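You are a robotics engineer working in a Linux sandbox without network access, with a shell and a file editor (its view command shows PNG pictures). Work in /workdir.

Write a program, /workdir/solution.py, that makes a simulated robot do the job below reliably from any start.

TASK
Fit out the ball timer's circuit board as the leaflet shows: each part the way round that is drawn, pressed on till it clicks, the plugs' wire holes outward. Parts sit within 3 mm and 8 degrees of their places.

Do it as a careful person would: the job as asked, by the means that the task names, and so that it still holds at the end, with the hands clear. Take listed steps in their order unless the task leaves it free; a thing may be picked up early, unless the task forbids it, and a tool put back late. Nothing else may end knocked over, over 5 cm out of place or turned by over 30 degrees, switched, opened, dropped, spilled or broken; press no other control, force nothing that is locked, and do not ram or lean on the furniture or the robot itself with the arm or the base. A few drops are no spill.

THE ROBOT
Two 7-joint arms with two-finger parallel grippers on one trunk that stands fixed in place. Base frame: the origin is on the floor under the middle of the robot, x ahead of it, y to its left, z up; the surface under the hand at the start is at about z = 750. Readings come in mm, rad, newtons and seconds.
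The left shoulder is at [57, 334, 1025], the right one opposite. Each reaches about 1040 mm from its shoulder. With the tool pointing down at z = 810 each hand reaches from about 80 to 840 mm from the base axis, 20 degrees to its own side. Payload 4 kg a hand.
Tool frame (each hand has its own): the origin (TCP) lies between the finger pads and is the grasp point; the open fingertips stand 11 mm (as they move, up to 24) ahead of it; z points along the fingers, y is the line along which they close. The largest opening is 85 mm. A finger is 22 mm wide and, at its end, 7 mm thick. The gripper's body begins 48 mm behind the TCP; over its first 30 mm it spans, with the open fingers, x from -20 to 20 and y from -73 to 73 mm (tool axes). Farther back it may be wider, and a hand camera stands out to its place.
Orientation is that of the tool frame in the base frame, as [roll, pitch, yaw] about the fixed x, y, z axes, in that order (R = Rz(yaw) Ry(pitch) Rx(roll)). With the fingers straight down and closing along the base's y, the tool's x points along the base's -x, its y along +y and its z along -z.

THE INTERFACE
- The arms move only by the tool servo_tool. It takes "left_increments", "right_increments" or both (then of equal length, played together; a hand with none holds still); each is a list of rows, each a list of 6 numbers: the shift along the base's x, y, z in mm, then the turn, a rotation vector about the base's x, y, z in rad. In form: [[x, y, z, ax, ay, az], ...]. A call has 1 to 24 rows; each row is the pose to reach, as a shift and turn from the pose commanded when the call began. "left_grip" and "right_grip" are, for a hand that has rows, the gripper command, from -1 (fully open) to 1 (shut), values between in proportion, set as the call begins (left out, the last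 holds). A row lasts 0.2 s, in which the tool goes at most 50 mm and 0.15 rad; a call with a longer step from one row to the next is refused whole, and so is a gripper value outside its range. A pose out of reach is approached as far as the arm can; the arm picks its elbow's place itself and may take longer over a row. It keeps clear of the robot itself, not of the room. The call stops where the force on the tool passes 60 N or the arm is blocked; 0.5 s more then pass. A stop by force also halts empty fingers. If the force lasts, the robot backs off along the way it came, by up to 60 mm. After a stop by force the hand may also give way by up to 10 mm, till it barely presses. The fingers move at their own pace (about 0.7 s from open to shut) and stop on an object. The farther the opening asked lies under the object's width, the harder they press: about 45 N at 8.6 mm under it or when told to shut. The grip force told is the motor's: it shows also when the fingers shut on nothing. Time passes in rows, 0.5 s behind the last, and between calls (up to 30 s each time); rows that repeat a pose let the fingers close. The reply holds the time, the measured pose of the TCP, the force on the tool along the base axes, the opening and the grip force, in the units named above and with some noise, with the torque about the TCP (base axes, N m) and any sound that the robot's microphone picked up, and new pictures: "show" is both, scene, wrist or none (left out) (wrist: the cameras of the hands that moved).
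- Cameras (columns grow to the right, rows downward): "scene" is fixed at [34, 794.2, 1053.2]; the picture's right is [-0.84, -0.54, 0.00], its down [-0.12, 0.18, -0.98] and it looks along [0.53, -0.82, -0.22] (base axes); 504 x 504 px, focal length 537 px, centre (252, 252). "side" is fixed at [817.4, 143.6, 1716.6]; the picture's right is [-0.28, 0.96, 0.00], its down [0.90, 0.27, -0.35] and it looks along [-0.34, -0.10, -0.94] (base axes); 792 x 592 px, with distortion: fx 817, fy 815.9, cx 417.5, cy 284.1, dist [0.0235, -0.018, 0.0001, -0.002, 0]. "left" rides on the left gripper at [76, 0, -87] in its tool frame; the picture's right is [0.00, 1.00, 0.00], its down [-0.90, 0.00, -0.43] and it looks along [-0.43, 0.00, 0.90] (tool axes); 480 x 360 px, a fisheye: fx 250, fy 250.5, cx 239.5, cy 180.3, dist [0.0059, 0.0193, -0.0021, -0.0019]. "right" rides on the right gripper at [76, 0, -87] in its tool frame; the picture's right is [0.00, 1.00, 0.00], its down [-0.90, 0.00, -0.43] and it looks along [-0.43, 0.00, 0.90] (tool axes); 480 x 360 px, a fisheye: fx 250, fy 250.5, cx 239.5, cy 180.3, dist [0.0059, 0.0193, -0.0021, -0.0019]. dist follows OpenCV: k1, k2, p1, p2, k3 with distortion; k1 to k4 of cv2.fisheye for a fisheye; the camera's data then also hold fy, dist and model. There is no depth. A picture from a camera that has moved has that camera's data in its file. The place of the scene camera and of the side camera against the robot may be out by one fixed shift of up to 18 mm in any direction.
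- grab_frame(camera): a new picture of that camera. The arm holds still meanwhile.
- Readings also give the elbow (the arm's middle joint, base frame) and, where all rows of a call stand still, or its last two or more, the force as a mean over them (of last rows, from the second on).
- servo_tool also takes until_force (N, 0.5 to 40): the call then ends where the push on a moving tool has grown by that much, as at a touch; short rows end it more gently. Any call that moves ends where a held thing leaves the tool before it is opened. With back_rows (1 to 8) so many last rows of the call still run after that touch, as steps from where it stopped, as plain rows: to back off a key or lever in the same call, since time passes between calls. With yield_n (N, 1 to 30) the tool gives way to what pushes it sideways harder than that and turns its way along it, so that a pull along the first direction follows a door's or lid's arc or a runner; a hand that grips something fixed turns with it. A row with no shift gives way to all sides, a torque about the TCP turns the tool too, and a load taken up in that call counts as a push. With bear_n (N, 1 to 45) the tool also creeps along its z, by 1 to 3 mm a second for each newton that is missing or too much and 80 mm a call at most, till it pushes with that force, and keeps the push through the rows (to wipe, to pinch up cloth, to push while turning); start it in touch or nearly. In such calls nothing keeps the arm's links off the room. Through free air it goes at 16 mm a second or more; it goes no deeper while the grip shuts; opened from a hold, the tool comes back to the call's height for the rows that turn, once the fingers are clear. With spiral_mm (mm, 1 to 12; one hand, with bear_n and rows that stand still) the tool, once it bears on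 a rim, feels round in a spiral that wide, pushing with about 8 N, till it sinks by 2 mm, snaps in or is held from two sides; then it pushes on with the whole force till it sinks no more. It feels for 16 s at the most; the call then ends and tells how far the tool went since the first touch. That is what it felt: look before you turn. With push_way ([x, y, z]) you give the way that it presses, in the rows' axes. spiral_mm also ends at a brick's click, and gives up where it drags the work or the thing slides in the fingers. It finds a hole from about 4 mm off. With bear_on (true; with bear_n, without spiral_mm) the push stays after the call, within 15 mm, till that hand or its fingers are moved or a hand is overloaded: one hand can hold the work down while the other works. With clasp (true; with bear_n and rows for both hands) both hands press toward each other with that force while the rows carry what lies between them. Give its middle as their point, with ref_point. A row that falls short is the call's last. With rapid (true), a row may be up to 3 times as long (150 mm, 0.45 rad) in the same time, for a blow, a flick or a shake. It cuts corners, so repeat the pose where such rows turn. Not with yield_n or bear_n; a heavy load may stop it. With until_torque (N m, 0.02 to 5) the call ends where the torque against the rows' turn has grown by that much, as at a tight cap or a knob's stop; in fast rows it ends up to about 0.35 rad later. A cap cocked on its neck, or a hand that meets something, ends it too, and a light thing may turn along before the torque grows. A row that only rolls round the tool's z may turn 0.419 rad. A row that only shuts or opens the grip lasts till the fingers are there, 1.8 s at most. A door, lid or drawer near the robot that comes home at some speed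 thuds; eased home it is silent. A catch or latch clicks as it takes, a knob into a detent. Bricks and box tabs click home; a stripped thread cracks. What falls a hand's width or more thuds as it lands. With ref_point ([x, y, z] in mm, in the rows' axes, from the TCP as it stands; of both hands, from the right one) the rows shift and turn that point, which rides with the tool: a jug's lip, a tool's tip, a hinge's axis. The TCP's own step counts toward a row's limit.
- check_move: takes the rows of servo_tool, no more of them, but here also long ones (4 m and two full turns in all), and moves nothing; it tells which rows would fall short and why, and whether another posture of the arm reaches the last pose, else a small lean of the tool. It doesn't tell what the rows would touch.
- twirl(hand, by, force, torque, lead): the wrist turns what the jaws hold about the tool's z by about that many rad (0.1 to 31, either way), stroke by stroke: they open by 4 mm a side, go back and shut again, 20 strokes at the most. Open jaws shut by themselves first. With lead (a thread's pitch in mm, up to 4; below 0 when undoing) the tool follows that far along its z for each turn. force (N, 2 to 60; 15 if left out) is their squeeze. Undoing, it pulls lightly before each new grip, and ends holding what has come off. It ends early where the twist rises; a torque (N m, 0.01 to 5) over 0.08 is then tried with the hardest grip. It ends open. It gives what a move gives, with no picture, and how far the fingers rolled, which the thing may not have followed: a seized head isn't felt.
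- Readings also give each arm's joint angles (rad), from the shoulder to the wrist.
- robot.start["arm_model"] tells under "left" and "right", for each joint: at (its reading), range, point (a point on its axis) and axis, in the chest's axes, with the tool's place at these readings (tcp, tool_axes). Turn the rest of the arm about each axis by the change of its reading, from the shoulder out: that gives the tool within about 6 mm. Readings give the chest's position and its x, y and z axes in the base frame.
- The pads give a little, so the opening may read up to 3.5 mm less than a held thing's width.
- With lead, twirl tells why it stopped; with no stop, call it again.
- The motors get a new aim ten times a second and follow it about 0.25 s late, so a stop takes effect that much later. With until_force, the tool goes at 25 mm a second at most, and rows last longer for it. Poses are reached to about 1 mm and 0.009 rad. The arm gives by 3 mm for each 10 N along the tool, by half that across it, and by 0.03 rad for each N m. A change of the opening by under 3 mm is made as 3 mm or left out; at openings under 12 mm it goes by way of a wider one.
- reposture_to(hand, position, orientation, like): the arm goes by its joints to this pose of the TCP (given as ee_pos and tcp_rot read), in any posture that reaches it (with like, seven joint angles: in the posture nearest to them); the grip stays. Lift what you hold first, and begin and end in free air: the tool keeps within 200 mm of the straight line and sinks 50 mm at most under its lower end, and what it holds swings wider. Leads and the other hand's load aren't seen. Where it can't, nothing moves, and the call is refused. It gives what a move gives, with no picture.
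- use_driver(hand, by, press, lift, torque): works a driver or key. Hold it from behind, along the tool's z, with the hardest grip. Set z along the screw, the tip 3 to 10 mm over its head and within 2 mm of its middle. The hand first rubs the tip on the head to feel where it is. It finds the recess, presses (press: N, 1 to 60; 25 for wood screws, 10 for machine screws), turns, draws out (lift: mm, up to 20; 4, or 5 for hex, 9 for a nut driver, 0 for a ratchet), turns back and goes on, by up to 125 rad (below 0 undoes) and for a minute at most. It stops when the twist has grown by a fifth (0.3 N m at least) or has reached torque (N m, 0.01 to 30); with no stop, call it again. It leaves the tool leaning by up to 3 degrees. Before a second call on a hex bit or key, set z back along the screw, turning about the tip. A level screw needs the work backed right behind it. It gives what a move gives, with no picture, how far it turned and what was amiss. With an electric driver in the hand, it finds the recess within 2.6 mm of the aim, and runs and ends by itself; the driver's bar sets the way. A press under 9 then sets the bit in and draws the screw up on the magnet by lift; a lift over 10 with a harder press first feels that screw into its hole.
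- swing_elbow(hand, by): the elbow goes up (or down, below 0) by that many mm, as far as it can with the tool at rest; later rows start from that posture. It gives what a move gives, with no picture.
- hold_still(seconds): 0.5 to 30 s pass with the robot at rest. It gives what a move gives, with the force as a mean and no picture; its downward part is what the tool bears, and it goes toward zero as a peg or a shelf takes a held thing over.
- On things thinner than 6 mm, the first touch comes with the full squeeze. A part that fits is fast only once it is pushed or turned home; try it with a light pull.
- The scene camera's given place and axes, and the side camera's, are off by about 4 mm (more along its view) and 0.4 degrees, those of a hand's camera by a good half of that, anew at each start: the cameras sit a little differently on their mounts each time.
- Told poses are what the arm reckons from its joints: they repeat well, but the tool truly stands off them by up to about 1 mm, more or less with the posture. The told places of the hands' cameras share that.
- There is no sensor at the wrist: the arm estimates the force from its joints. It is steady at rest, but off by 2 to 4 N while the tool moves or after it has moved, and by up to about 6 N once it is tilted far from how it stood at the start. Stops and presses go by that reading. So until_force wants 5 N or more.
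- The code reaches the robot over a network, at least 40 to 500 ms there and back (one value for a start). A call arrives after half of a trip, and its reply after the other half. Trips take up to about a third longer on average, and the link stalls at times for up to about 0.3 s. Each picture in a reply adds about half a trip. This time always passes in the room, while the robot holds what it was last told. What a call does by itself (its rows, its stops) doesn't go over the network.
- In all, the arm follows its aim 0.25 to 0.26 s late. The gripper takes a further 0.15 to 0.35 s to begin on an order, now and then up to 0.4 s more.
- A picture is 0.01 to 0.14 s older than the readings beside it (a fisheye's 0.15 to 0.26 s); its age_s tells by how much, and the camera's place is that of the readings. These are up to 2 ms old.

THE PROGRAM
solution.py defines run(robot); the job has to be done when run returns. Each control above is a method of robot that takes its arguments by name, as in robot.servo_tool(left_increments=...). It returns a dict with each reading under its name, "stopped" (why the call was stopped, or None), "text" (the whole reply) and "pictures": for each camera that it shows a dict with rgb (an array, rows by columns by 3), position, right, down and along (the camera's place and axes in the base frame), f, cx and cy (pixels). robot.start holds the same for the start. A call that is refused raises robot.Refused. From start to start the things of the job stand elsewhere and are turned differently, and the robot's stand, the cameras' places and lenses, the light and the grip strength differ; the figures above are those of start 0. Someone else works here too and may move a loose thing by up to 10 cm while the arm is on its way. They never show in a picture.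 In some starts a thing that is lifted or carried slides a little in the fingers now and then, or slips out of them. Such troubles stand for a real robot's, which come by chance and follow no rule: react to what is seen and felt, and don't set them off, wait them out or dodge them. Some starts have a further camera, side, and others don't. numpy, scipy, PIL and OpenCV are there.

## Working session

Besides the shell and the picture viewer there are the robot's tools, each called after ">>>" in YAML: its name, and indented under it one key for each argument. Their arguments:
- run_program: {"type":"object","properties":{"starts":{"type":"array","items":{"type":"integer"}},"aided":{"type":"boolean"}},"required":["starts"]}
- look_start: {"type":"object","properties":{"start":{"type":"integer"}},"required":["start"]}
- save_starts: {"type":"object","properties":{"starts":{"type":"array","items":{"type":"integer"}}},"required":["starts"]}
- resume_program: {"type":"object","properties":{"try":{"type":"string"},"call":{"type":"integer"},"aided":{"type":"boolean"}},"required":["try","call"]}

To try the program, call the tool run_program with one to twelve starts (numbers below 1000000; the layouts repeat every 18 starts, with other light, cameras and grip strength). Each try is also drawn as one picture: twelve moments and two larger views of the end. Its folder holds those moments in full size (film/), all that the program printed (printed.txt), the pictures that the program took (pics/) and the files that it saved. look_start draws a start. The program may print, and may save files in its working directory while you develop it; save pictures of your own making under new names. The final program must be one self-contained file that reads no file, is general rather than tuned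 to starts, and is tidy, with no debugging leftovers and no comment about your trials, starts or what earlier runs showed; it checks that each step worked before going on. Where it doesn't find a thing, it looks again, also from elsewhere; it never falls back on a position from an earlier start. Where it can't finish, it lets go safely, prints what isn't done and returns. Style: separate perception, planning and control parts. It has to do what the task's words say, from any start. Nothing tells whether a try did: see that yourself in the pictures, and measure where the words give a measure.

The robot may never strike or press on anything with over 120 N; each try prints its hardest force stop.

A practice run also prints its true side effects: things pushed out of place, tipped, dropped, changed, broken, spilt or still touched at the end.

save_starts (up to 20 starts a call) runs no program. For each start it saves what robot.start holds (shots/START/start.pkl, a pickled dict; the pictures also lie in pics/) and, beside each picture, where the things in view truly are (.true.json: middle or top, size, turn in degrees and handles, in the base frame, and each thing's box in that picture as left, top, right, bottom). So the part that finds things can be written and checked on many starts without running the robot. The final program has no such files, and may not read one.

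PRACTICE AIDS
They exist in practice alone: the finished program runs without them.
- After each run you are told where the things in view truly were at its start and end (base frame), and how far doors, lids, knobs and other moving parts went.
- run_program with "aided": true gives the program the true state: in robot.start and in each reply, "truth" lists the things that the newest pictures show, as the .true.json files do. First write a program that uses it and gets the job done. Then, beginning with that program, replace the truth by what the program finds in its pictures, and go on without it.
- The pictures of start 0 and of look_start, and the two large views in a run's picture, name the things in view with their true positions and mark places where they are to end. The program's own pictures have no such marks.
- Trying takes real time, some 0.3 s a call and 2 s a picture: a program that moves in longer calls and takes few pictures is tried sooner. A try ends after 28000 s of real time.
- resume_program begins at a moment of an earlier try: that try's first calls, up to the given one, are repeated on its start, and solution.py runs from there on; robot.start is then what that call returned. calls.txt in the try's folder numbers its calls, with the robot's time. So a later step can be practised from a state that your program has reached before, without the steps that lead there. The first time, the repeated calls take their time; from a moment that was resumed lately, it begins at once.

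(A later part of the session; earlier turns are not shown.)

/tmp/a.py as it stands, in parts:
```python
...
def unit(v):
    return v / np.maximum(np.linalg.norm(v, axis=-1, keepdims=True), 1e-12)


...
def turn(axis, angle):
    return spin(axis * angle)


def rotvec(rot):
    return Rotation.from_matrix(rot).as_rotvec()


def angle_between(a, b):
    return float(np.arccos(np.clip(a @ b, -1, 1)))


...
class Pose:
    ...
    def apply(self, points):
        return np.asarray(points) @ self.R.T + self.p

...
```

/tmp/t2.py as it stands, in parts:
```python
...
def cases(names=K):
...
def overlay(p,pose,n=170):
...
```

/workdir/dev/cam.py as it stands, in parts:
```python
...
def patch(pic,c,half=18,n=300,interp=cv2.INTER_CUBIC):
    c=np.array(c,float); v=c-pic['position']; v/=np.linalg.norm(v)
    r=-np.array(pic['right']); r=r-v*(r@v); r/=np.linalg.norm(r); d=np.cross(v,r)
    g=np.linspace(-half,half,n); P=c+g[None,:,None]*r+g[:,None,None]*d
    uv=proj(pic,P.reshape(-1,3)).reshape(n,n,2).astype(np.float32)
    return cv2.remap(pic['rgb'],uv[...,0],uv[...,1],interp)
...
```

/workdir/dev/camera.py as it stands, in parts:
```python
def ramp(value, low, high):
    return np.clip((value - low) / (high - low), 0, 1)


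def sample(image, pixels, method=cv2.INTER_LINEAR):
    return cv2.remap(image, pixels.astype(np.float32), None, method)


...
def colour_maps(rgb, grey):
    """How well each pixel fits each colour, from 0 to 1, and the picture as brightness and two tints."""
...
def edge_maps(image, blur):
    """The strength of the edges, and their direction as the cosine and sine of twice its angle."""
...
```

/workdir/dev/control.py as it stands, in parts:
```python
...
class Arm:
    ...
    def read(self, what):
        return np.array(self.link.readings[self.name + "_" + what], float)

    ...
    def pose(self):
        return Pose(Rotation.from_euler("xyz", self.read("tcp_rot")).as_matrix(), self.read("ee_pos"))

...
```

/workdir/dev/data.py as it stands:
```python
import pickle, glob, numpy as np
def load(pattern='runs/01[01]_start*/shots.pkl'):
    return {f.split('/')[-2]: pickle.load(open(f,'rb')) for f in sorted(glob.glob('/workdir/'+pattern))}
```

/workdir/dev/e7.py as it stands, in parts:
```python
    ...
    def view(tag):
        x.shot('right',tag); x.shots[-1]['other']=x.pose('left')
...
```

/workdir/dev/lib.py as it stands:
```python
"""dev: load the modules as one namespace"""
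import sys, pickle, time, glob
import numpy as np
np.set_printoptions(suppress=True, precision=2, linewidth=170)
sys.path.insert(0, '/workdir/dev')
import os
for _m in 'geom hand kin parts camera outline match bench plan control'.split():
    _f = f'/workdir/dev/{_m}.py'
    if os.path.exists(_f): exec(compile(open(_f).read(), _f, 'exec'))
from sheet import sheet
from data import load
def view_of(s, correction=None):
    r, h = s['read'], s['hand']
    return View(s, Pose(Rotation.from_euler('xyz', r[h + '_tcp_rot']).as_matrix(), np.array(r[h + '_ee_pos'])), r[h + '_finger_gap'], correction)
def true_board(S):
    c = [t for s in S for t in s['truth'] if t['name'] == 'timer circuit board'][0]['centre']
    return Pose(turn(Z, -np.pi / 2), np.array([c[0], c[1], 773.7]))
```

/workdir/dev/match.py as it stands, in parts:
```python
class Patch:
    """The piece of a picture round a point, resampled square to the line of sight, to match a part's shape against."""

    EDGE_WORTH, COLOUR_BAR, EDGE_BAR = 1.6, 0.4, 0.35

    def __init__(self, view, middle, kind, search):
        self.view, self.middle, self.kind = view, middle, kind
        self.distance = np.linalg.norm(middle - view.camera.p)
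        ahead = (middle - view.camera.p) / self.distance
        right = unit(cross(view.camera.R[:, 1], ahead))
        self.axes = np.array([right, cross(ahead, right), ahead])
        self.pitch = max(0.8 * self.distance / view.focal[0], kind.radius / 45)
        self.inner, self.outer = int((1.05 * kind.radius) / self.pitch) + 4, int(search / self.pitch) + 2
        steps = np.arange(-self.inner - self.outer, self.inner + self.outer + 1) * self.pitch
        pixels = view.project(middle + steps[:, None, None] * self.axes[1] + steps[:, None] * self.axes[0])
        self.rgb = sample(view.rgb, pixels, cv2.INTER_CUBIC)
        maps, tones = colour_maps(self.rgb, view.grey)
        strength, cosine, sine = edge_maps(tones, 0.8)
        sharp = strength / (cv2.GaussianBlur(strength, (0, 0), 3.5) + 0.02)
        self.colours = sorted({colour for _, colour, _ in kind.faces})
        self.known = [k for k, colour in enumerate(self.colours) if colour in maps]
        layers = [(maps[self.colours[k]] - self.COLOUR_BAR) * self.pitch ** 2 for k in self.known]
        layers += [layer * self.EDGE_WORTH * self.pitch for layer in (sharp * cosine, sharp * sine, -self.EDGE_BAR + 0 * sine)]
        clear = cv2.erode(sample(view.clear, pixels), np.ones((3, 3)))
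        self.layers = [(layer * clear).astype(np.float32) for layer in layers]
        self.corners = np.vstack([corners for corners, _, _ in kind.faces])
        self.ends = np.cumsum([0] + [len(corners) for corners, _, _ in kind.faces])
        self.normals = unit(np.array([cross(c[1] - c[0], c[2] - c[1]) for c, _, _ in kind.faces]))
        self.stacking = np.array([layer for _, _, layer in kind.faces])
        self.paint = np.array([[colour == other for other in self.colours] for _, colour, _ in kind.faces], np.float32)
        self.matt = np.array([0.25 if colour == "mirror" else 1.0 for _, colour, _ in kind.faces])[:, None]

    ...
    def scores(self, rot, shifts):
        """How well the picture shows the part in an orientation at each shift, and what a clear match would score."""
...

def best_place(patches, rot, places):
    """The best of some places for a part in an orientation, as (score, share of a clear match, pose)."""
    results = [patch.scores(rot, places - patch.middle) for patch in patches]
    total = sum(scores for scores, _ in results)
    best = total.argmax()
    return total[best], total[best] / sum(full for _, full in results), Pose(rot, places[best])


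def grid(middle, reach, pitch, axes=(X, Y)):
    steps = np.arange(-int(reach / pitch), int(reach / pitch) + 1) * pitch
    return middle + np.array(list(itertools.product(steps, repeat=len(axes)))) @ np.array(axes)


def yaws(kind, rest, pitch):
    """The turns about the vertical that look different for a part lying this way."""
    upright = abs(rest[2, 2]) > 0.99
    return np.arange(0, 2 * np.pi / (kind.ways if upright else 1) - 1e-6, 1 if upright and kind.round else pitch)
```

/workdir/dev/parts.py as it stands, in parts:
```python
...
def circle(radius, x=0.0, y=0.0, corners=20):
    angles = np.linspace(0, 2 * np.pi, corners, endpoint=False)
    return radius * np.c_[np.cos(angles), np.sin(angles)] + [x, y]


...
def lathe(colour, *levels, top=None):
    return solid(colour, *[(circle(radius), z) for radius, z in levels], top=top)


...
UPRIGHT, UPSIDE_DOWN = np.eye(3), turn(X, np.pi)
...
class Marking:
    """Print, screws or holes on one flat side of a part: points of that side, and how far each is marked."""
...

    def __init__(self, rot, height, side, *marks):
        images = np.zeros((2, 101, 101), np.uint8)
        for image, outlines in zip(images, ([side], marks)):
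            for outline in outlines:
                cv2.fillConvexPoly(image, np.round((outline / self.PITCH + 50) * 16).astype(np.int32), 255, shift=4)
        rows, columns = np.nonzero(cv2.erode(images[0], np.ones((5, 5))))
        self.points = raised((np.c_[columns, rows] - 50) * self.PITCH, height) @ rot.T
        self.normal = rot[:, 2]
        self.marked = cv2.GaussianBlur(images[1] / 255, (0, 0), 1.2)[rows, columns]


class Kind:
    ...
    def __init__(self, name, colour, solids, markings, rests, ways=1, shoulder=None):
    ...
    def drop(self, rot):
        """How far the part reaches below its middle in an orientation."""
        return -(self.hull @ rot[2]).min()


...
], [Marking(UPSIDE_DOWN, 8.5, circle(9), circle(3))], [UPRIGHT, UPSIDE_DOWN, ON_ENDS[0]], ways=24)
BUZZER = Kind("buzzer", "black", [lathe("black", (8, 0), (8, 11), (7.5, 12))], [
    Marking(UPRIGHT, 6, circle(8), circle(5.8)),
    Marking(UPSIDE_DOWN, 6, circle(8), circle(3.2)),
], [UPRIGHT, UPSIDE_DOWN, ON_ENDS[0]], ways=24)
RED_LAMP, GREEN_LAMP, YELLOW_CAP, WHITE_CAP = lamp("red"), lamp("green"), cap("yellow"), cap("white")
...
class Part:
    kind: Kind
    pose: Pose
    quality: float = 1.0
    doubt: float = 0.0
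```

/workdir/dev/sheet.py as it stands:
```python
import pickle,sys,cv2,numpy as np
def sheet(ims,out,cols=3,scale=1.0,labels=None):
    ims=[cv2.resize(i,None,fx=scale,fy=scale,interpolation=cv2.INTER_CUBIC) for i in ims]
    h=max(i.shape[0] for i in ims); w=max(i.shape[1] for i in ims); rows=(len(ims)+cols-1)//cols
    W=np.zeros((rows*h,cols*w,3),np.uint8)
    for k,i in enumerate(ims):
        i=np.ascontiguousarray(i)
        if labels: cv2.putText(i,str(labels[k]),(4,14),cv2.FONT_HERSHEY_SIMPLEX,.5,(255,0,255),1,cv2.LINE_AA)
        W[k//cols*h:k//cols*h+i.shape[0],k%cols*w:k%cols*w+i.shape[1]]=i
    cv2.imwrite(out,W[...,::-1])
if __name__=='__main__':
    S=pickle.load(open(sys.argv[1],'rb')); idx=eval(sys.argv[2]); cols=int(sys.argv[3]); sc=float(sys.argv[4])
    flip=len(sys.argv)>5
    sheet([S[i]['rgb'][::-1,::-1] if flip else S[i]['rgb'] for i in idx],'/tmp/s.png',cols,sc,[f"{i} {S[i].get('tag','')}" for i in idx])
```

View /tmp/s.png

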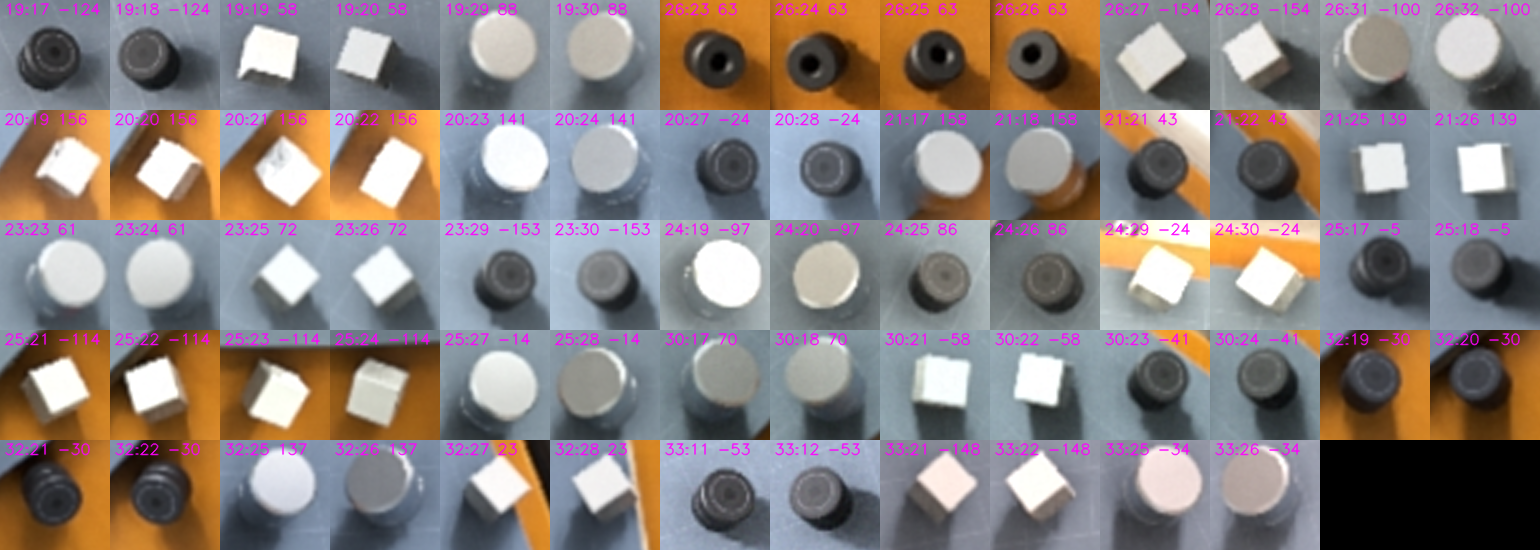

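```bash
cd /workdir/dev; python3 - <<'EOF'
s=open('match.py').read()
s=s.replace("""        maps, tones = colour_maps(self.rgb, view.grey)
        strength, cosine, sine = edge_maps(tones, 0.8)""","""        maps, self.tones = colour_maps(self.rgb, view.grey)
        strength, cosine, sine = edge_maps(self.tones, 0.8)""")
s=s.replace("""        clear = cv2.erode(sample(view.clear, pixels), np.ones((3, 3)))
        self.layers = [(layer * clear).astype(np.float32) for layer in layers]""","""        self.clear = cv2.erode(sample(view.clear, pixels), np.ones((3, 3)))
        self.layers = [(layer * self.clear).astype(np.float32) for layer in layers]""")
s=s.replace('''

def best_place(''','''
    def marks(self, pose):
        """For each marked side that faces the camera: how squarely, how alike its pattern is, and how strong."""
        found = []
        for marking in self.kind.markings:
            points = pose.apply(marking.points)
            facing = unit(self.view.camera.p - points.mean(axis=0)) @ pose.R @ marking.normal
            pixels = (self.pixels(points - self.middle) + self.inner + self.outer)[None]
            if facing > 0.2 and sample(self.clear, pixels).min() > 0.5:
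                tones = sample(self.tones, pixels)[0]
                odd = np.linalg.norm(tones - np.median(tones[marking.marked < 0.1], axis=0), axis=1)
                spread = np.cov(odd, marking.marked)
                found.append((facing, spread[0, 1] / np.sqrt(spread[0, 0] * spread[1, 1] + 1e-9), spread[0, 1] / spread[1, 1]))
        return found


def best_place(''')
open('match.py','w').write(s)
s=open('parts.py').read()
s=s.replace('''lathe("black", (8, 0), (8, 11), (7.5, 12))], [
    Marking(UPRIGHT, 6, circle(8), circle(5.8)),
    Marking(UPSIDE_DOWN, 6, circle(8), circle(3.2)),
], [UPRIGHT''','''lathe("black", (8, 0), (8, 11), (7.5, 12))],
              [Marking(UPSIDE_DOWN, 6, circle(8), circle(3.2))], [UPRIGHT''')
open('parts.py','w').write(s)
EOF
sed -i 's/773.7/774.0/' lib.py; sed -i 's/\[-16.7\]/[-17]/' /tmp/t2.py
cat > /tmp/t6.py <<'EOF'
__name__='x'; exec(open('/tmp/t2.py').read())
for name in sys.argv[1].split(','):
    for r,t,kind,V,ss in cases([name]):
        t0=time.time(); c=np.array(t['centre']); floor=757 if t['foot_top_z'][0]>752 else 750
        P=[Patch(v,c,kind,8) for v in V]; res=[]
        for ri,rest in enumerate(kind.rests):
            pl=grid(np.r_[c[:2],floor+kind.drop(rest)],5,.5)
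            pl=np.vstack([pl+Z*dz for dz in (-1,0,1)])
            Ys=yaws(kind,rest,np.radians(10))
            R=[best_place(P,turn(Z,y)@rest,pl) for y in Ys]
            for k,x in enumerate(R):
                if x[0]>=R[k-1][0] and x[0]>=R[(k+1)%len(R)][0]:
                    f=max((best_place(P,turn(Z,d)@x[2].R,grid(x[2].p,1,.25,(X,Y,Z))) for d in np.radians([-4,-2,0,2,4])),key=lambda x:x[0])
                    M=[m for p in P for m in p.marks(f[2])]
                    res.append((f[0]/len(P),ri,np.degrees(Ys[k]),M,sum(a*(b-.3) for a,b,c_ in M)))
        res.sort(key=lambda x:-x[4]*60/len(P)-x[0])
        print(r[9:],name,t['tilt'],t['yaw'], 'best shape',round(max(x[0] for x in res)))
        for x in res[:3]: print('    ',round(x[0]),x[1],round(x[2]),np.array(x[3]).round(2).tolist())
EOF
python3 /tmp/t6.py "relay,terminal plug" | head -150
```

```text
19 relay 0 96.0 best shape 338
     337 0 100 [[0.89, 0.89, 0.54], [0.88, 0.81, 0.3]]
     337 0 280 [[0.89, 0.39, 0.18], [0.88, 0.28, 0.07]]
     338 1 280 [[0.89, 0.29, 0.17], [0.88, 0.22, 0.07]]
19 relay 0 30.0 best shape 335
     334 0 30 [[0.89, 0.88, 0.56], [0.88, 0.81, 0.43]]
     335 1 210 [[0.89, 0.34, 0.22], [0.88, 0.32, 0.17]]
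     334 0 210 [[0.89, 0.35, 0.19], [0.88, 0.3, 0.14]]
26 relay 0 -101.0 best shape 321
     320 0 260 [[0.88, 0.79, 0.35], [0.88, 0.75, 0.25]]
     321 1 260 [[0.88, 0.26, 0.1], [0.88, 0.4, 0.13]]
     320 1 80 [[0.88, 0.26, 0.1], [0.88, 0.4, 0.13]]
26 relay 0 -30.0 best shape 319
     318 0 330 [[0.88, 0.83, 0.41], [0.89, 0.7, 0.25]]
     317 1 150 [[0.88, 0.22, 0.09], [0.89, 0.38, 0.13]]
     317 1 330 [[0.88, 0.22, 0.09], [0.89, 0.38, 0.13]]
20 relay 0 -26.0 best shape 306
     305 0 330 [[0.89, 0.88, 0.38], [0.89, 0.84, 0.35]]
     305 0 150 [[0.89, 0.39, 0.14], [0.89, 0.32, 0.11]]
     306 1 330 [[0.89, 0.35, 0.15], [0.89, 0.31, 0.12]]
20 relay 0 -51.0 best shape 315
     315 0 310 [[0.89, 0.86, 0.45], [0.89, 0.85, 0.37]]
     315 1 130 [[0.89, 0.43, 0.23], [0.89, 0.31, 0.13]]
     315 1 310 [[0.89, 0.43, 0.23], [0.89, 0.31, 0.13]]
21 relay 0 -174.0 best shape 313
     312 0 190 [[0.92, 0.86, 0.42], [0.93, 0.88, 0.37]]
     313 0 10 [[0.92, 0.31, 0.13], [0.92, 0.31, 0.11]]
     313 1 10 [[0.92, 0.33, 0.16], [0.93, 0.2, 0.09]]
21 relay 0 -32.0 best shape 341
     341 0 330 [[0.89, 0.76, 0.4], [0.89, 0.79, 0.36]]
     341 0 150 [[0.89, 0.31, 0.15], [0.89, 0.23, 0.08]]
     340 1 330 [[0.89, 0.35, 0.2], [0.89, 0.17, 0.07]]
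23 relay 0 -75.0 best shape 354
     353 0 280 [[0.88, 0.84, 0.48], [0.88, 0.8, 0.37]]
     354 1 100 [[0.88, 0.33, 0.2], [0.89, 0.3, 0.14]]
     354 1 280 [[0.88, 0.33, 0.2], [0.89, 0.3, 0.14]]
23 relay 0 -1.0 best shape 363
     362 0 0 [[0.88, 0.84, 0.47], [0.89, 0.82, 0.42]]
     362 0 180 [[0.88, 0.38, 0.19], [0.89, 0.31, 0.14]]
     363 1 0 [[0.88, 0.31, 0.18], [0.89, 0.29, 0.15]]
24 relay 0 122.0 best shape 359
     355 0 120 [[0.88, 0.86, 0.39], [0.89, 0.89, 0.25]]
     355 1 300 [[0.88, 0.34, 0.15], [0.89, 0.38, 0.11]]
     354 1 120 [[0.88, 0.34, 0.15], [0.89, 0.38, 0.11]]
24 relay 0 -70.0 best shape 337
     337 0 290 [[0.88, 0.92, 0.46], [0.89, 0.9, 0.25]]
     337 0 110 [[0.88, 0.39, 0.14], [0.89, 0.34, 0.08]]
     337 1 110 [[0.88, 0.3, 0.13], [0.89, 0.33, 0.09]]
25 relay 0 -94.0 best shape 352
     352 0 270 [[0.88, 0.89, 0.51], [0.88, 0.89, 0.48]]
     352 0 90 [[0.88, 0.38, 0.18], [0.88, 0.4, 0.17]]
     352 1 90 [[0.88, 0.37, 0.2], [0.88, 0.39, 0.19]]
25 relay 0 6.0 best shape 314
     313 0 10 [[0.88, 0.81, 0.48], [0.87, 0.72, 0.34]]
     313 0 190 [[0.88, 0.33, 0.14], [0.87, 0.25, 0.1]]
     314 1 190 [[0.88, 0.25, 0.12], [0.87, 0.28, 0.12]]
30 relay 0 -157.0 best shape 275
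     274 0 200 [[0.94, 0.89, 0.48], [0.94, 0.72, 0.29]]
     274 0 20 [[0.94, 0.39, 0.17], [0.94, 0.23, 0.06]]
     275 1 200 [[0.94, 0.39, 0.21], [0.94, 0.09, 0.03]]
30 relay 0 -38.0 best shape 350
     350 0 320 [[0.88, 0.84, 0.44], [0.88, 0.79, 0.31]]
     349 1 140 [[0.88, 0.4, 0.19], [0.88, 0.29, 0.1]]
     349 1 320 [[0.88, 0.4, 0.19], [0.88, 0.29, 0.1]]
32 relay 0 -30.0 best shape 222
     221 0 330 [[0.88, 0.84, 0.5], [0.88, 0.7, 0.28]]
     222 1 330 [[0.88, 0.34, 0.2], [0.88, 0.28, 0.11]]
     221 0 150 [[0.88, 0.33, 0.15], [0.88, 0.28, 0.09]]
32 relay 0 -121.0 best shape 299
     299 0 240 [[0.89, 0.87, 0.47], [0.88, 0.83, 0.36]]
     299 1 60 [[0.89, 0.4, 0.22], [0.89, 0.37, 0.16]]
     299 1 240 [[0.89, 0.4, 0.22], [0.89, 0.37, 0.16]]
33 relay 0 -168.0 best shape 311
     310 0 190 [[0.89, 0.88, 0.45], [0.88, 0.84, 0.29]]
     310 0 10 [[0.89, 0.38, 0.18], [0.88, 0.27, 0.08]]
     311 1 10 [[0.89, 0.35, 0.18], [0.88, 0.2, 0.07]]
33 relay 0 139.0 best shape 333
     332 0 140 [[0.88, 0.87, 0.5], [0.88, 0.83, 0.4]]
     332 0 320 [[0.88, 0.32, 0.16], [0.88, 0.3, 0.12]]
     333 1 320 [[0.88, 0.28, 0.16], [0.88, 0.23, 0.11]]
19 terminal plug 0 -51.0 best shape 311
     311 0 310 [[0.89, 0.92, 0.78], [0.4, 0.81, 0.45], [0.88, 0.92, 0.61]]
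     311 5 310 [[0.89, 0.58, 0.39], [0.4, -0.21, -0.14], [0.88, 0.63, 0.33]]
     311 4 310 [[0.4, 0.8, 0.54]]
19 terminal plug 0 130.0 best shape 311
     311 0 130 [[0.89, 0.91, 0.74], [0.88, 0.92, 0.65]]
     310 5 130 [[0.4, -0.31, -0.1], [0.89, 0.56, 0.35], [0.88, 0.61, 0.34]]
     310 4 310 [[0.4, -0.1, -0.03]]
26 terminal plug 0 96.0 best shape 280
     280 0 100 [[0.89, 0.86, 0.43], [0.89, 0.83, 0.5], [0.41, 0.07, 0.02]]
     280 5 100 [[0.89, 0.51, 0.2], [0.89, 0.49, 0.23], [0.41, -0.27, -0.15]]
     279 4 100 [[0.41, 0.11, 0.06]]
26 terminal plug 0 -109.0 best shape 277
     277 0 250 [[0.88, 0.81, 0.48], [0.21, 0.6, 0.11], [0.89, 0.83, 0.38]]
     276 5 250 [[0.88, 0.45, 0.2], [0.23, -0.03, -0.01], [0.35, -0.24, -0.11], [0.89, 0.57, 0.2]]
     276 4 70 [[0.23, -0.03, -0.01], [0.35, 0.06, 0.03]]
20 terminal plug 0 -43.0 best shape 307
     307 0 320 [[0.89, 0.94, 0.77], [0.22, 0.53, 0.21], [0.89, 0.91, 0.59], [0.3, 0.35, 0.11]]
     306 5 320 [[0.89, 0.63, 0.41], [0.22, -0.41, -0.13], [0.89, 0.66, 0.34], [0.3, -0.27, -0.12]]
     305 4 320 [[0.22, 0.51, 0.23], [0.3, 0.34, 0.14]]
20 terminal plug 0 19.0 best shape 314
     314 0 20 [[0.89, 0.95, 0.77], [0.89, 0.93, 0.67], [0.39, 0.45, 0.19]]
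     314 5 20 [[0.89, 0.65, 0.41], [0.89, 0.61, 0.34], [0.39, -0.29, -0.17]]
     313 4 20 [[0.39, 0.53, 0.27]]
21 terminal plug 0 145.0 best shape 202
     202 0 140 [[0.89, 0.93, 0.55], [0.89, 0.84, 0.32], [0.84, 0.9, 0.76], [0.84, 0.83, 0.58], [0.49, 0.59, 0.32]]
     202 5 140 [[0.41, -0.07, -0.03], [0.89, 0.66, 0.31], [0.89, 0.57, 0.17], [0.83, 0.6, 0.41], [0.84, 0.47, 0.26], [0.49, -0.21, -0.13]]
     202 4 140 [[0.41, -0.4, -0.21], [0.49, 0.83, 0.6]]
21 terminal plug 0 124.0 best shape 306
     306 0 120 [[0.88, 0.95, 0.71], [0.89, 0.93, 0.6], [0.24, 0.43, 0.14]]
     306 5 120 [[0.33, -0.15, -0.07], [0.88, 0.67, 0.4], [0.89, 0.62, 0.32], [0.24, -0.26, -0.11]]
     306 4 120 [[0.33, -0.29, -0.13], [0.24, 0.39, 0.15]]
23 terminal plug 0 -25.0 best shape 268
     267 0 340 [[0.88, 0.92, 0.76], [0.42, 0.62, 0.28], [0.89, 0.91, 0.57]]
     267 5 340 [[0.88, 0.6, 0.39], [0.42, -0.28, -0.16], [0.89, 0.59, 0.29]]
     267 4 340 [[0.42, 0.63, 0.34]]
23 terminal plug 0 -158.0 best shape 323
     322 0 200 [[0.88, 0.96, 0.84], [0.89, 0.95, 0.67]]
     323 5 200 [[0.3, -0.23, -0.12], [0.88, 0.68, 0.46], [0.23, -0.28, -0.16], [0.89, 0.65, 0.36]]
     322 4 20 [[0.3, -0.14, -0.08], [0.23, 0.03, 0.02]]
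24 terminal plug 0 124.0 best shape 287
     287 0 130 [[0.88, 0.92, 0.75], [0.89, 0.95, 0.75]]
     287 5 130 [[0.88, 0.67, 0.45], [0.41, -0.18, -0.06], [0.89, 0.69, 0.43]]
     287 4 310 [[0.41, -0.15, -0.04]]
24 terminal plug 0 9.0 best shape 302
     302 0 10 [[0.88, 0.95, 0.81], [0.28, 0.26, 0.11], [0.89, 0.94, 0.7], [0.25, 0.3, 0.11]]
     301 5 10 [[0.88, 0.73, 0.51], [0.28, -0.23, -0.13], [0.89, 0.64, 0.38], [0.25, -0.29, -0.08]]
     300 4 10 [[0.28, 0.33, 0.17], [0.25, 0.39, 0.18]]
25 terminal plug 0 158.0 best shape 313
     313 0 160 [[0.88, 0.75, 0.55], [0.4, 0.76, 0.31], [0.88, 0.81, 0.52]]
     313 5 160 [[0.88, 0.46, 0.28], [0.4, -0.1, -0.05], [0.88, 0.48, 0.23]]
     312 4 160 [[0.4, 0.59, 0.29]]
25 terminal plug 0 72.0 best shape 313
     312 0 70 [[0.88, 0.88, 0.56], [0.88, 0.89, 0.6]]
     313 5 70 [[0.39, -0.17, -0.06], [0.88, 0.53, 0.26], [0.88, 0.57, 0.32]]
     312 4 250 [[0.39, -0.19, -0.05]]
30 terminal plug 90 -161.0 best shape 161
     160 3 200 [[0.4, 0.46, 0.29], [0.44, 0.03, 0.02], [0.26, 0.16, 0.08]]
     160 3 290 [[0.4, 0.2, 0.1], [0.4, -0.12, -0.06], [0.4, -0.13, -0.09]]
     160 2 200 [[0.4, -0.08, -0.03], [0.44, -0.3, -0.16], [0.26, -0.02, -0.01]]
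30 terminal plug 0 -54.0 best shape 246
     246 0 310 [[0.88, 0.87, 0.65], [0.38, 0.77, 0.34], [0.88, 0.89, 0.51]]
     246 5 310 [[0.88, 0.52, 0.3], [0.38, -0.19, -0.1], [0.88, 0.59, 0.27]]
     246 4 310 [[0.38, 0.75, 0.41]]
32 terminal plug 0 -75.0 best shape 258
     254 0 290 [[0.89, 0.86, 0.67], [0.34, 0.69, 0.33], [0.88, 0.91, 0.54]]
     254 5 290 [[0.89, 0.51, 0.31], [0.34, -0.18, -0.1], [0.23, 0.08, 0.04], [0.88, 0.6, 0.28]]
     258 2 200 [[0.34, 0.17, 0.1], [0.23, 0.16, 0.08]]
32 terminal plug 0 -120.0 best shape 293
     293 0 240 [[0.89, 0.89, 0.67], [0.88, 0.96, 0.58]]
```

```bash
cd /workdir/dev; python3 - <<'EOF'
s=open('match.py').read()
a=s.index('    def marks(self'); 
s=s[:a]+'''    def marks(self, pose):
        """How much the sides that face the camera speak for a pose by their print, screws and holes."""
        evidence = 0.0
        for marking in self.kind.markings:
            points = pose.apply(marking.points)
            facing = unit(self.view.camera.p - points.mean(axis=0)) @ pose.R @ marking.normal
            pixels = (self.pixels(points - self.middle) + self.inner + self.outer)[None]
            if facing > 0.2 and sample(self.clear, pixels).min() > 0.5:
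                tones = sample(self.tones, pixels)[0]
                odd = np.linalg.norm(tones - np.median(tones[marking.marked < 0.1], axis=0), axis=1)
                spread = np.cov(odd, marking.marked)
                likeness = max(spread[0, 1], 0) ** 2 / (spread[0, 0] * spread[1, 1] + 1e-9)
                evidence += facing * (likeness * ramp(spread[0, 1] / spread[1, 1], 0, marking.contrast) - 0.12)
        return self.MARK_WORTH * evidence


@dataclass(frozen=True)
class Match:
    """A pose with its score per picture, and that score's share of what a clear match would get."""

    score: float
    share: float = field(compare=False)
    pose: Pose = field(compare=False)

    def __lt__(self, other):
        return self.score < other.score


def best_place(patches, rot, places):
    """The best of some places for a part in an orientation."""
    results = [patch.scores(rot, places - patch.middle) for patch in patches]
    total = sum(scores for scores, _ in results)
    best = total.argmax()
    return Match(total[best] / len(patches), total[best] / sum(full for _, full in results), Pose(rot, places[best]))


def grid(middle, reach, pitch, axes=(X, Y)):
    steps = np.arange(-int(reach / pitch), int(reach / pitch) + 1) * pitch
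    return middle + np.stack(np.meshgrid(*[steps] * len(axes)), axis=-1).reshape(-1, len(axes)) @ np.array(axes)


def yaws(kind, rest, pitch):
    """The turns about the vertical that look different for a part lying this way."""
    upright = abs(rest[2, 2]) > 0.99
    return np.arange(0, 2 * np.pi / (kind.ways if upright else 1) - 1e-6, 1 if upright and kind.round else pitch)


def polish(patches, rot, places, axes, degrees):
    """Turns a part about the axes, in ever finer steps, as long as its match gets better."""
    best = best_place(patches, rot, places)
    for angle, axis, sign in itertools.product(np.radians(degrees), axes, (1, -1)):
        for _ in range(4):
            trial = best_place(patches, turn(axis, sign * angle) @ best.pose.R, places)
            if not best < trial:
                break
            best = trial
    return best


def resting_matches(patches, floors, reach, pitch, rests):
    """Each way of lying on one of the floors that matches better than the turns next to it, the best first."""
    kind, middle, peaks = patches[0].kind, patches[0].middle, []
    for rest in rests:
        places = np.vstack([grid(np.r_[middle[:2], floor + kind.drop(rest)], reach, reach / 16) for floor in floors])
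        ring = [best_place(patches, turn(Z, yaw) @ rest, places) for yaw in yaws(kind, rest, pitch)]
        peaks += [match for k, match in enumerate(ring) if not match < max(ring[k - 1], ring[(k + 1) % len(ring)])]
    return sorted(peaks, reverse=True)


def alike(kind, a, b):
    """Whether two orientations of a part call for the same handling."""
    if kind.round or kind.ways > 1:
        return angle_between(a[:, 2], b[:, 2]) < 0.5
    return np.linalg.norm(rotvec(a @ b.T)) < 0.5


def identify(kind, views, guess, floors, favour=12.0):
    """A part's pose from close pictures, and by how much it beats every other way of lying; upright gets a favour."""
    patches = [Patch(view, guess, kind, 12) for view in views]
    rated = []
    peaks = resting_matches(patches, floors, 8, np.radians(12), kind.rests)
    for peak in [peak for peak in peaks[:26] if peak.score > peaks[0].score - 90]:
        match = polish(patches, peak.pose.R, grid(peak.pose.p, 1, 0.25, (X, Y, Z)), [Z], (4, 2))
        evidence = sum(patch.marks(match.pose) for patch in patches) / np.sqrt(len(patches))
        rated.append((match.score + evidence + favour * (match.pose.R[2, 2] > 0.9), match))
    top, best = max(rated)
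    margin = top - max([rating for rating, match in rated if not alike(kind, match.pose.R, best.pose.R)], default=-np.inf)
    leaning = polish(patches, best.pose.R, grid(best.pose.p, 5, 0.5, (X, Y, Z)), [*best.pose.R.T], (8, 4, 2))
    if leaning.score > best.score + max(0.2 * abs(best.score), 40):
        best = leaning
    return Part(kind, best.pose, best.share, margin)
'''
s=s.replace("EDGE_WORTH, COLOUR_BAR, EDGE_BAR = 1.6, 0.4, 0.35","EDGE_WORTH, MARK_WORTH, COLOUR_BAR, EDGE_BAR = 1.6, 80.0, 0.4, 0.35")
open('match.py','w').write(s)
s=open('parts.py').read()
s=s.replace("def __init__(self, rot, height, side, *marks):","def __init__(self, rot, height, side, *marks, contrast=0.15):")
s=s.replace("self.normal = rot[:, 2]","self.normal, self.contrast = rot[:, 2], contrast")
s=s.replace("circle(8), circle(3.2))]","circle(8), circle(3.2), contrast=0.8)]")
s=s.replace("    doubt: float = 0.0","    margin: float = 0.0")
open('parts.py','w').write(s)
EOF
cat > /tmp/t7.py <<'EOF'
__name__='x'; exec(open('/tmp/t2.py').read())
rng=np.random.default_rng(0); ims=[];lab=[]
for name in (sys.argv[1].split(',') if len(sys.argv)>1 else K):
    out=[]
    for r,t,kind,V,ss in cases([name]):
        t0=time.time(); c=np.array(t['centre']); g=c+rng.normal(0,2,3)
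        p=identify(kind,V,g,[757,750]); R=p.pose.R
        tilt=np.degrees(np.arccos(R[2,2].clip(-1,1))); yaw=np.degrees(np.arctan2(R[1,0],R[0,0])); per=360/kind.ways
        dy=(yaw-t['yaw']+per/2)%per-per/2
        print(f"{r[9:]} {name[:9]:9} n{len(V)} tilt {t['tilt']:3}/{tilt:3.0f} dyaw {0 if kind.round else dy:5.1f} dp {np.round(p.pose.p-c,1)} q {p.quality:.2f} m {p.margin:.0f} {time.time()-t0:.1f}s")
        ims.append(overlay(Patch(V[0],g,kind,12),p.pose,120)); lab.append(r[9:])
sheet(ims,'/tmp/s.png',12,1,lab)
EOF
python3 /tmp/t7.py
```

```text
19 display m n4 tilt  14/ 17 dyaw   1.0 dp [-0.7  0.5  0.5] q 0.38 m 112 4.0s
26 display m n2 tilt   0/  0 dyaw   1.0 dp [-0.  -1.6  1.2] q 0.37 m inf 1.9s
20 display m n2 tilt   0/  0 dyaw   1.0 dp [-0.9  0.1  0.8] q 0.43 m inf 1.9s
21 display m n2 tilt   0/  0 dyaw  -0.0 dp [0.7 0.3 0. ] q 0.44 m inf 1.9s
23 display m n2 tilt   0/  0 dyaw   1.0 dp [-0.2  0.6  0.5] q 0.42 m inf 1.9s
25 display m n2 tilt   0/  0 dyaw   0.0 dp [-0.5  0.4 -0.5] q 0.39 m inf 1.9s
30 display m n2 tilt   0/  0 dyaw   0.0 dp [-0.4  0.3  1.5] q 0.41 m inf 1.9s
32 display m n2 tilt   0/  0 dyaw   1.0 dp [-0.5 -1.6 -0.5] q 0.37 m inf 2.0s
33 display m n2 tilt   0/  0 dyaw   1.0 dp [ 0.1 -0.8  1.2] q 0.43 m inf 1.9s
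19 controlle n2 tilt   0/  0 dyaw  -1.0 dp [-0.1  0.6  0. ] q 0.49 m inf 2.2s
26 controlle n2 tilt   0/  0 dyaw  -1.0 dp [ 0.7  0.6 -1. ] q 0.39 m inf 2.1s
20 controlle n2 tilt   0/  0 dyaw   1.0 dp [ 0.1 -0.1  0.2] q 0.43 m inf 2.0s
21 controlle n2 tilt   0/  0 dyaw   1.0 dp [-0.3  0.2  1. ] q 0.48 m inf 2.1s
23 controlle n2 tilt   0/  0 dyaw  -1.0 dp [ 0.2  0.7 -0.8] q 0.50 m inf 2.1s
24 controlle n2 tilt   0/  0 dyaw   0.0 dp [-1.3  0.8 -1. ] q 0.39 m inf 2.1s
25 controlle n2 tilt   0/  0 dyaw   0.0 dp [-0.1  0.2 -0.5] q 0.42 m inf 2.2s
30 controlle n2 tilt   0/  0 dyaw  -1.0 dp [0.4 0.1 0.2] q 0.38 m inf 2.1s
32 controlle n2 tilt   0/  0 dyaw   1.0 dp [ 0.8 -0.3 -0.5] q 0.48 m inf 2.2s
33 controlle n2 tilt   0/  0 dyaw  -1.0 dp [ 0.4 -0.5  0.5] q 0.56 m inf 2.2s
19 relay     n2 tilt   0/  0 dyaw   0.0 dp [ 0.1  0.6 -0.2] q 0.77 m 64 1.6s
19 relay     n2 tilt   0/  0 dyaw   0.0 dp [ 0.9 -0.1  0.5] q 0.76 m 61 1.8s
26 relay     n2 tilt   0/  0 dyaw  -1.0 dp [ 0.5 -0.3 -0.8] q 0.75 m 51 1.7s
26 relay     n2 tilt   0/  0 dyaw   0.0 dp [-0.1  0.4 -0.8] q 0.77 m 60 1.8s
20 relay     n2 tilt   0/  0 dyaw   0.0 dp [ 0.1  0.9 -1. ] q 0.70 m 62 1.6s
20 relay     n2 tilt   0/  0 dyaw   1.0 dp [ 0.3  0.5 -0.2] q 0.71 m 61 1.6s
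21 relay     n2 tilt   0/  0 dyaw   0.0 dp [-0.1  0.4  0. ] q 0.71 m 71 1.6s
21 relay     n2 tilt   0/  0 dyaw   0.0 dp [0.3 0.  0. ] q 0.81 m 56 1.4s
23 relay     n2 tilt   0/  0 dyaw  -1.0 dp [ 0.7  0.2 -0.5] q 0.81 m 58 1.5s
23 relay     n2 tilt   0/  0 dyaw   1.0 dp [ 0.7  0.3 -0.5] q 0.83 m 57 1.5s
24 relay     n2 tilt   0/  0 dyaw   0.0 dp [-1.2 -0.8 -0.5] q 0.80 m 67 1.5s
24 relay     n2 tilt   0/  0 dyaw  -0.0 dp [-0.6 -0.6  0. ] q 0.81 m 73 1.5s
25 relay     n2 tilt   0/  0 dyaw   0.0 dp [-1.  -0.  -0.5] q 0.77 m 63 1.6s
25 relay     n2 tilt   0/  0 dyaw   0.0 dp [ 0.1  0.1 -0.5] q 0.76 m 48 1.8s
30 relay     n2 tilt   0/  0 dyaw   1.0 dp [-0.1  0.8  0.2] q 0.66 m 61 1.6s
30 relay     n2 tilt   0/  0 dyaw   0.0 dp [-0.1  1.1  0.8] q 0.76 m 58 1.6s
32 relay     n2 tilt   0/  0 dyaw   0.0 dp [-0.3 -0.2 -0.5] q 0.52 m 52 2.0s
32 relay     n2 tilt   0/  0 dyaw  -1.0 dp [ 0.2 -0.5 -0.5] q 0.76 m 62 1.5s
33 relay     n2 tilt   0/  0 dyaw   0.0 dp [ 1.  -0.4  0.2] q 0.69 m 65 1.4s
33 relay     n2 tilt   0/  0 dyaw   1.0 dp [0.6 0.7 0. ] q 0.75 m 63 1.6s
19 red lamp  n2 tilt 104/104 dyaw   0.0 dp [ 0.2  0.2 -0.8] q 0.75 m 90 0.3s
26 red lamp  n4 tilt 104/104 dyaw   0.0 dp [ 0.1 -0.8 -0.8] q 0.65 m 87 0.7s
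20 red lamp  n2 tilt 104/104 dyaw   0.0 dp [ 0.4  0.7 -0.6] q 0.82 m inf 0.3s
21 red lamp  n2 tilt 104/104 dyaw   0.0 dp [-0.1 -1.5 -0.6] q 0.81 m inf 0.3s
23 red lamp  n2 tilt 104/104 dyaw   0.0 dp [ 0.7  0.2 -0.6] q 0.81 m inf 0.3s
24 red lamp  n2 tilt 104/104 dyaw   0.0 dp [ 0.7  0.1 -0.8] q 0.81 m 76 0.3s
25 red lamp  n2 tilt 104/104 dyaw   0.0 dp [-0.2  1.6 -0.8] q 0.75 m 99 0.3s
30 red lamp  n2 tilt 104/104 dyaw   0.0 dp [-1.  -0.  -0.6] q 0.78 m 87 0.3s
32 red lamp  n2 tilt 104/104 dyaw   0.0 dp [-0.4 -2.5 -0.8] q 0.75 m 92 0.3s
33 red lamp  n2 tilt 104/104 dyaw   0.0 dp [ 0.4 -1.5 -0.3] q 0.73 m 69 0.3s
19 green lam n2 tilt 104/104 dyaw   0.0 dp [ 0.8  0.4 -0.1] q 0.78 m 87 0.3s
26 green lam n2 tilt 104/104 dyaw   0.0 dp [ 0.4 -1.1 -0.8] q 0.66 m 49 0.3s
20 green lam n2 tilt 104/104 dyaw   0.0 dp [-0.5 -0.  -0.8] q 0.79 m 91 0.3s
21 green lam n2 tilt 104/104 dyaw   0.0 dp [-0.1  0.3  0.2] q 0.83 m inf 0.3s
23 green lam n4 tilt 104/104 dyaw   0.0 dp [0.7 0.5 0.4] q 0.64 m 68 0.6s
24 green lam n4 tilt   0/  0 dyaw   0.0 dp [-0.8 -1.2 -0.5] q 0.38 m 79 0.9s
25 green lam n4 tilt 104/104 dyaw   0.0 dp [-0.6  1.4 -0.8] q 0.49 m 59 0.7s
30 green lam n2 tilt 104/104 dyaw   0.0 dp [ 0.   1.1 -0.3] q 0.60 m 62 0.4s
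32 green lam n2 tilt 104/104 dyaw   0.0 dp [ 0.1 -0.2 -0.8] q 0.72 m 94 0.3s
33 green lam n2 tilt 104/104 dyaw   0.0 dp [ 0.5 -1.8 -0.3] q 0.81 m inf 0.3s
19 buzzer    n2 tilt   0/  0 dyaw   0.0 dp [0.6 0.4 0. ] q 0.35 m 24 0.3s
26 buzzer    n4 tilt 180/180 dyaw   0.0 dp [ 0.3 -1.3 -1. ] q 0.49 m 60 0.6s
20 buzzer    n2 tilt   0/  0 dyaw   0.0 dp [ 0.3  0.6 -0.2] q 0.67 m 27 0.3s
21 buzzer    n2 tilt   0/  0 dyaw   0.0 dp [ 0.3 -0.7 -0.8] q 0.62 m 30 0.2s
23 buzzer    n2 tilt   0/  0 dyaw   0.0 dp [0.3 0.4 0.2] q 0.63 m 23 0.1s
24 buzzer    n2 tilt   0/  0 dyaw   0.0 dp [ 0.2  0.4 -0.5] q 0.76 m 25 0.1s
25 buzzer    n2 tilt   0/  0 dyaw   0.0 dp [ 0.3 -0.3 -0.2] q 0.43 m 20 0.4s
30 buzzer    n2 tilt   0/  0 dyaw   0.0 dp [-0.9 -0.1 -1. ] q 0.73 m 25 0.1s
32 buzzer    n4 tilt   0/  0 dyaw   0.0 dp [ 0.3 -2.   0.2] q 0.58 m 27 0.5s
33 buzzer    n2 tilt   0/  0 dyaw   0.0 dp [0.9 0.5 0. ] q 0.58 m 25 0.4s
19 speed kno n2 tilt   0/  0 dyaw   0.0 dp [-0.3 -0.4 -0.5] q 0.81 m inf 0.3s
26 speed kno n2 tilt   0/  0 dyaw   0.0 dp [-0.7 -2.4 -0.2] q 0.70 m inf 0.3s
20 speed kno n2 tilt   0/  0 dyaw   0.0 dp [-0.8 -0.6 -0.5] q 0.83 m inf 0.3s
21 speed kno n2 tilt   0/  0 dyaw   0.0 dp [ 0.5 -0.4  1. ] q 0.82 m inf 0.3s
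23 speed kno n2 tilt   0/  0 dyaw   0.0 dp [0.1 0.1 1. ] q 0.86 m inf 0.3s
24 speed kno n2 tilt   0/  0 dyaw   0.0 dp [-0.3  0.4 -0.5] q 0.91 m inf 0.3s
25 speed kno n2 tilt   0/  0 dyaw   0.0 dp [-0.5  0.3 -0.5] q 0.81 m inf 0.3s
30 speed kno n2 tilt   0/  0 dyaw   0.0 dp [-0.7 -0.8 -0.5] q 0.75 m inf 0.3s
32 speed kno n2 tilt   0/  0 dyaw   0.0 dp [-0.2 -2.6 -0.5] q 0.71 m inf 0.3s
33 speed kno n2 tilt   0/  0 dyaw   0.0 dp [-0.5 -1.6 -0.2] q 0.83 m inf 0.3s
19 yellow bu n2 tilt   0/  0 dyaw   0.0 dp [0.6 0.3 0.8] q 0.73 m 25 0.4s
26 yellow bu n2 tilt   0/  0 dyaw   0.0 dp [ 0.3 -0.4 -0.2] q 0.69 m 25 0.5s
20 yellow bu n2 tilt   0/  0 dyaw   1.0 dp [-0.2  0.5  0.5] q 0.77 m 24 0.4s
21 yellow bu n2 tilt   0/  0 dyaw  -2.0 dp [-0.  -1.4 -0.5] q 0.63 m 25 0.4s
23 yellow bu n2 tilt   0/  0 dyaw   0.0 dp [0.6 0.4 1.2] q 0.79 m 24 0.5s
24 yellow bu n2 tilt   0/  0 dyaw   1.0 dp [0.4 0.4 0.5] q 0.81 m 25 0.5s
25 yellow bu n2 tilt   0/  0 dyaw   0.0 dp [-0.   0.7  0. ] q 0.71 m 23 0.5s
30 yellow bu n2 tilt   0/  0 dyaw   0.0 dp [-0.2  0.2  1. ] q 0.75 m 23 0.5s
32 yellow bu n2 tilt   0/  0 dyaw   0.0 dp [-0.2 -0.9  0. ] q 0.80 m 25 0.4s
33 yellow bu n4 tilt   0/  0 dyaw   1.0 dp [ 0.2 -1.   0.5] q 0.77 m 30 0.9s
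19 white but n2 tilt   0/  0 dyaw   2.0 dp [-0.1  0.4 -0.5] q 0.63 m 26 0.4s
26 white but n2 tilt   0/  0 dyaw   0.0 dp [-0.7 -1.4 -0.5] q 0.80 m 24 0.5s
20 white but n4 tilt  90/ 90 dyaw  24.0 dp [0.6 1.  0.2] q 0.64 m 2 0.9s
21 white but n2 tilt   0/  0 dyaw  -1.0 dp [ 0.1 -0.7 -0.5] q 0.88 m 26 0.4s
23 white but n2 tilt   0/  0 dyaw   0.0 dp [0.1 0.2 0. ] q 0.66 m 25 0.4s
24 white but n2 tilt   0/  0 dyaw   2.0 dp [ 0.1  0.2 -0.2] q 0.73 m 26 0.5s
25 white but n4 tilt   0/  0 dyaw   0.0 dp [0.2 0.6 0.5] q 0.61 m 30 0.9s
30 white but n2 tilt   0/  0 dyaw   0.0 dp [-0.   0.2  1.2] q 0.82 m 26 0.5s
32 white but n2 tilt   0/  0 dyaw  -1.0 dp [-0.6 -2.2 -0.5] q 0.39 m 25 0.5s
33 white but n2 tilt   0/  0 dyaw   0.0 dp [ 0.1 -1.9  0. ] q 0.76 m 25 0.5s
19 terminal  n2 tilt   0/  0 dyaw   1.0 dp [0.1 0.2 0.2] q 0.84 m 76 1.9s
19 terminal  n2 tilt   0/  0 dyaw   0.0 dp [0.2 0.8 0.8] q 0.83 m 64 1.8s
26 terminal  n2 tilt   0/  0 dyaw   0.0 dp [ 0.5  0.3 -0.5] q 0.75 m 55 1.7s
26 terminal  n2 tilt   0/  0 dyaw  -1.0 dp [-0.  -0.  -0.2] q 0.71 m 55 1.8s
20 terminal  n2 tilt   0/  0 dyaw   1.0 dp [0.1 0.2 0.5] q 0.80 m 61 1.8s
20 terminal  n2 tilt   0/  0 dyaw   1.0 dp [-0.   0.3  0.5] q 0.81 m 60 1.8s
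21 terminal  n4 tilt   0/  0 dyaw  -1.0 dp [-0.4  0.4  0.5] q 0.57 m 84 3.7s
21 terminal  n2 tilt   0/  0 dyaw   0.0 dp [0.2 0.9 1. ] q 0.78 m 65 1.9s
23 terminal  n2 tilt   0/  0 dyaw   1.0 dp [0.4 0.5 0. ] q 0.75 m 69 1.8s
23 terminal  n2 tilt   0/  0 dyaw   0.0 dp [0.7 0.3 0. ] q 0.81 m 60 2.0s
24 terminal  n2 tilt   0/  0 dyaw   2.0 dp [-0.8 -0.4 -0.5] q 0.80 m 56 1.9s
24 terminal  n2 tilt   0/  0 dyaw   1.0 dp [0.8 1.  1.5] q 0.76 m 58 2.0s
25 terminal  n2 tilt   0/  0 dyaw   0.0 dp [-1.   1.5 -0.2] q 0.82 m 63 1.9s
25 terminal  n2 tilt   0/  0 dyaw   0.0 dp [-0.4 -0.1  0. ] q 0.79 m 63 1.9s
30 terminal  n4 tilt  90/ 90 dyaw   1.0 dp [-0.9  1.7 -1. ] q 0.43 m 3 3.7s
30 terminal  n2 tilt   0/  0 dyaw   0.0 dp [-0.6  0.3 -0.2] q 0.63 m 69 1.9s
32 terminal  n2 tilt   0/  0 dyaw   1.0 dp [-0.1 -0.1 -0.5] q 0.66 m 70 1.9s
32 terminal  n2 tilt   0/  0 dyaw   0.0 dp [ 0.1 -0.5  0.2] q 0.84 m 63 1.9s
33 terminal  n2 tilt   0/  0 dyaw   0.0 dp [0.6 0.5 1.5] q 0.80 m 60 2.0s
33 terminal  n2 tilt   0/  0 dyaw  -1.0 dp [0.9 0.7 1.2] q 0.78 m 61 1.9s
```

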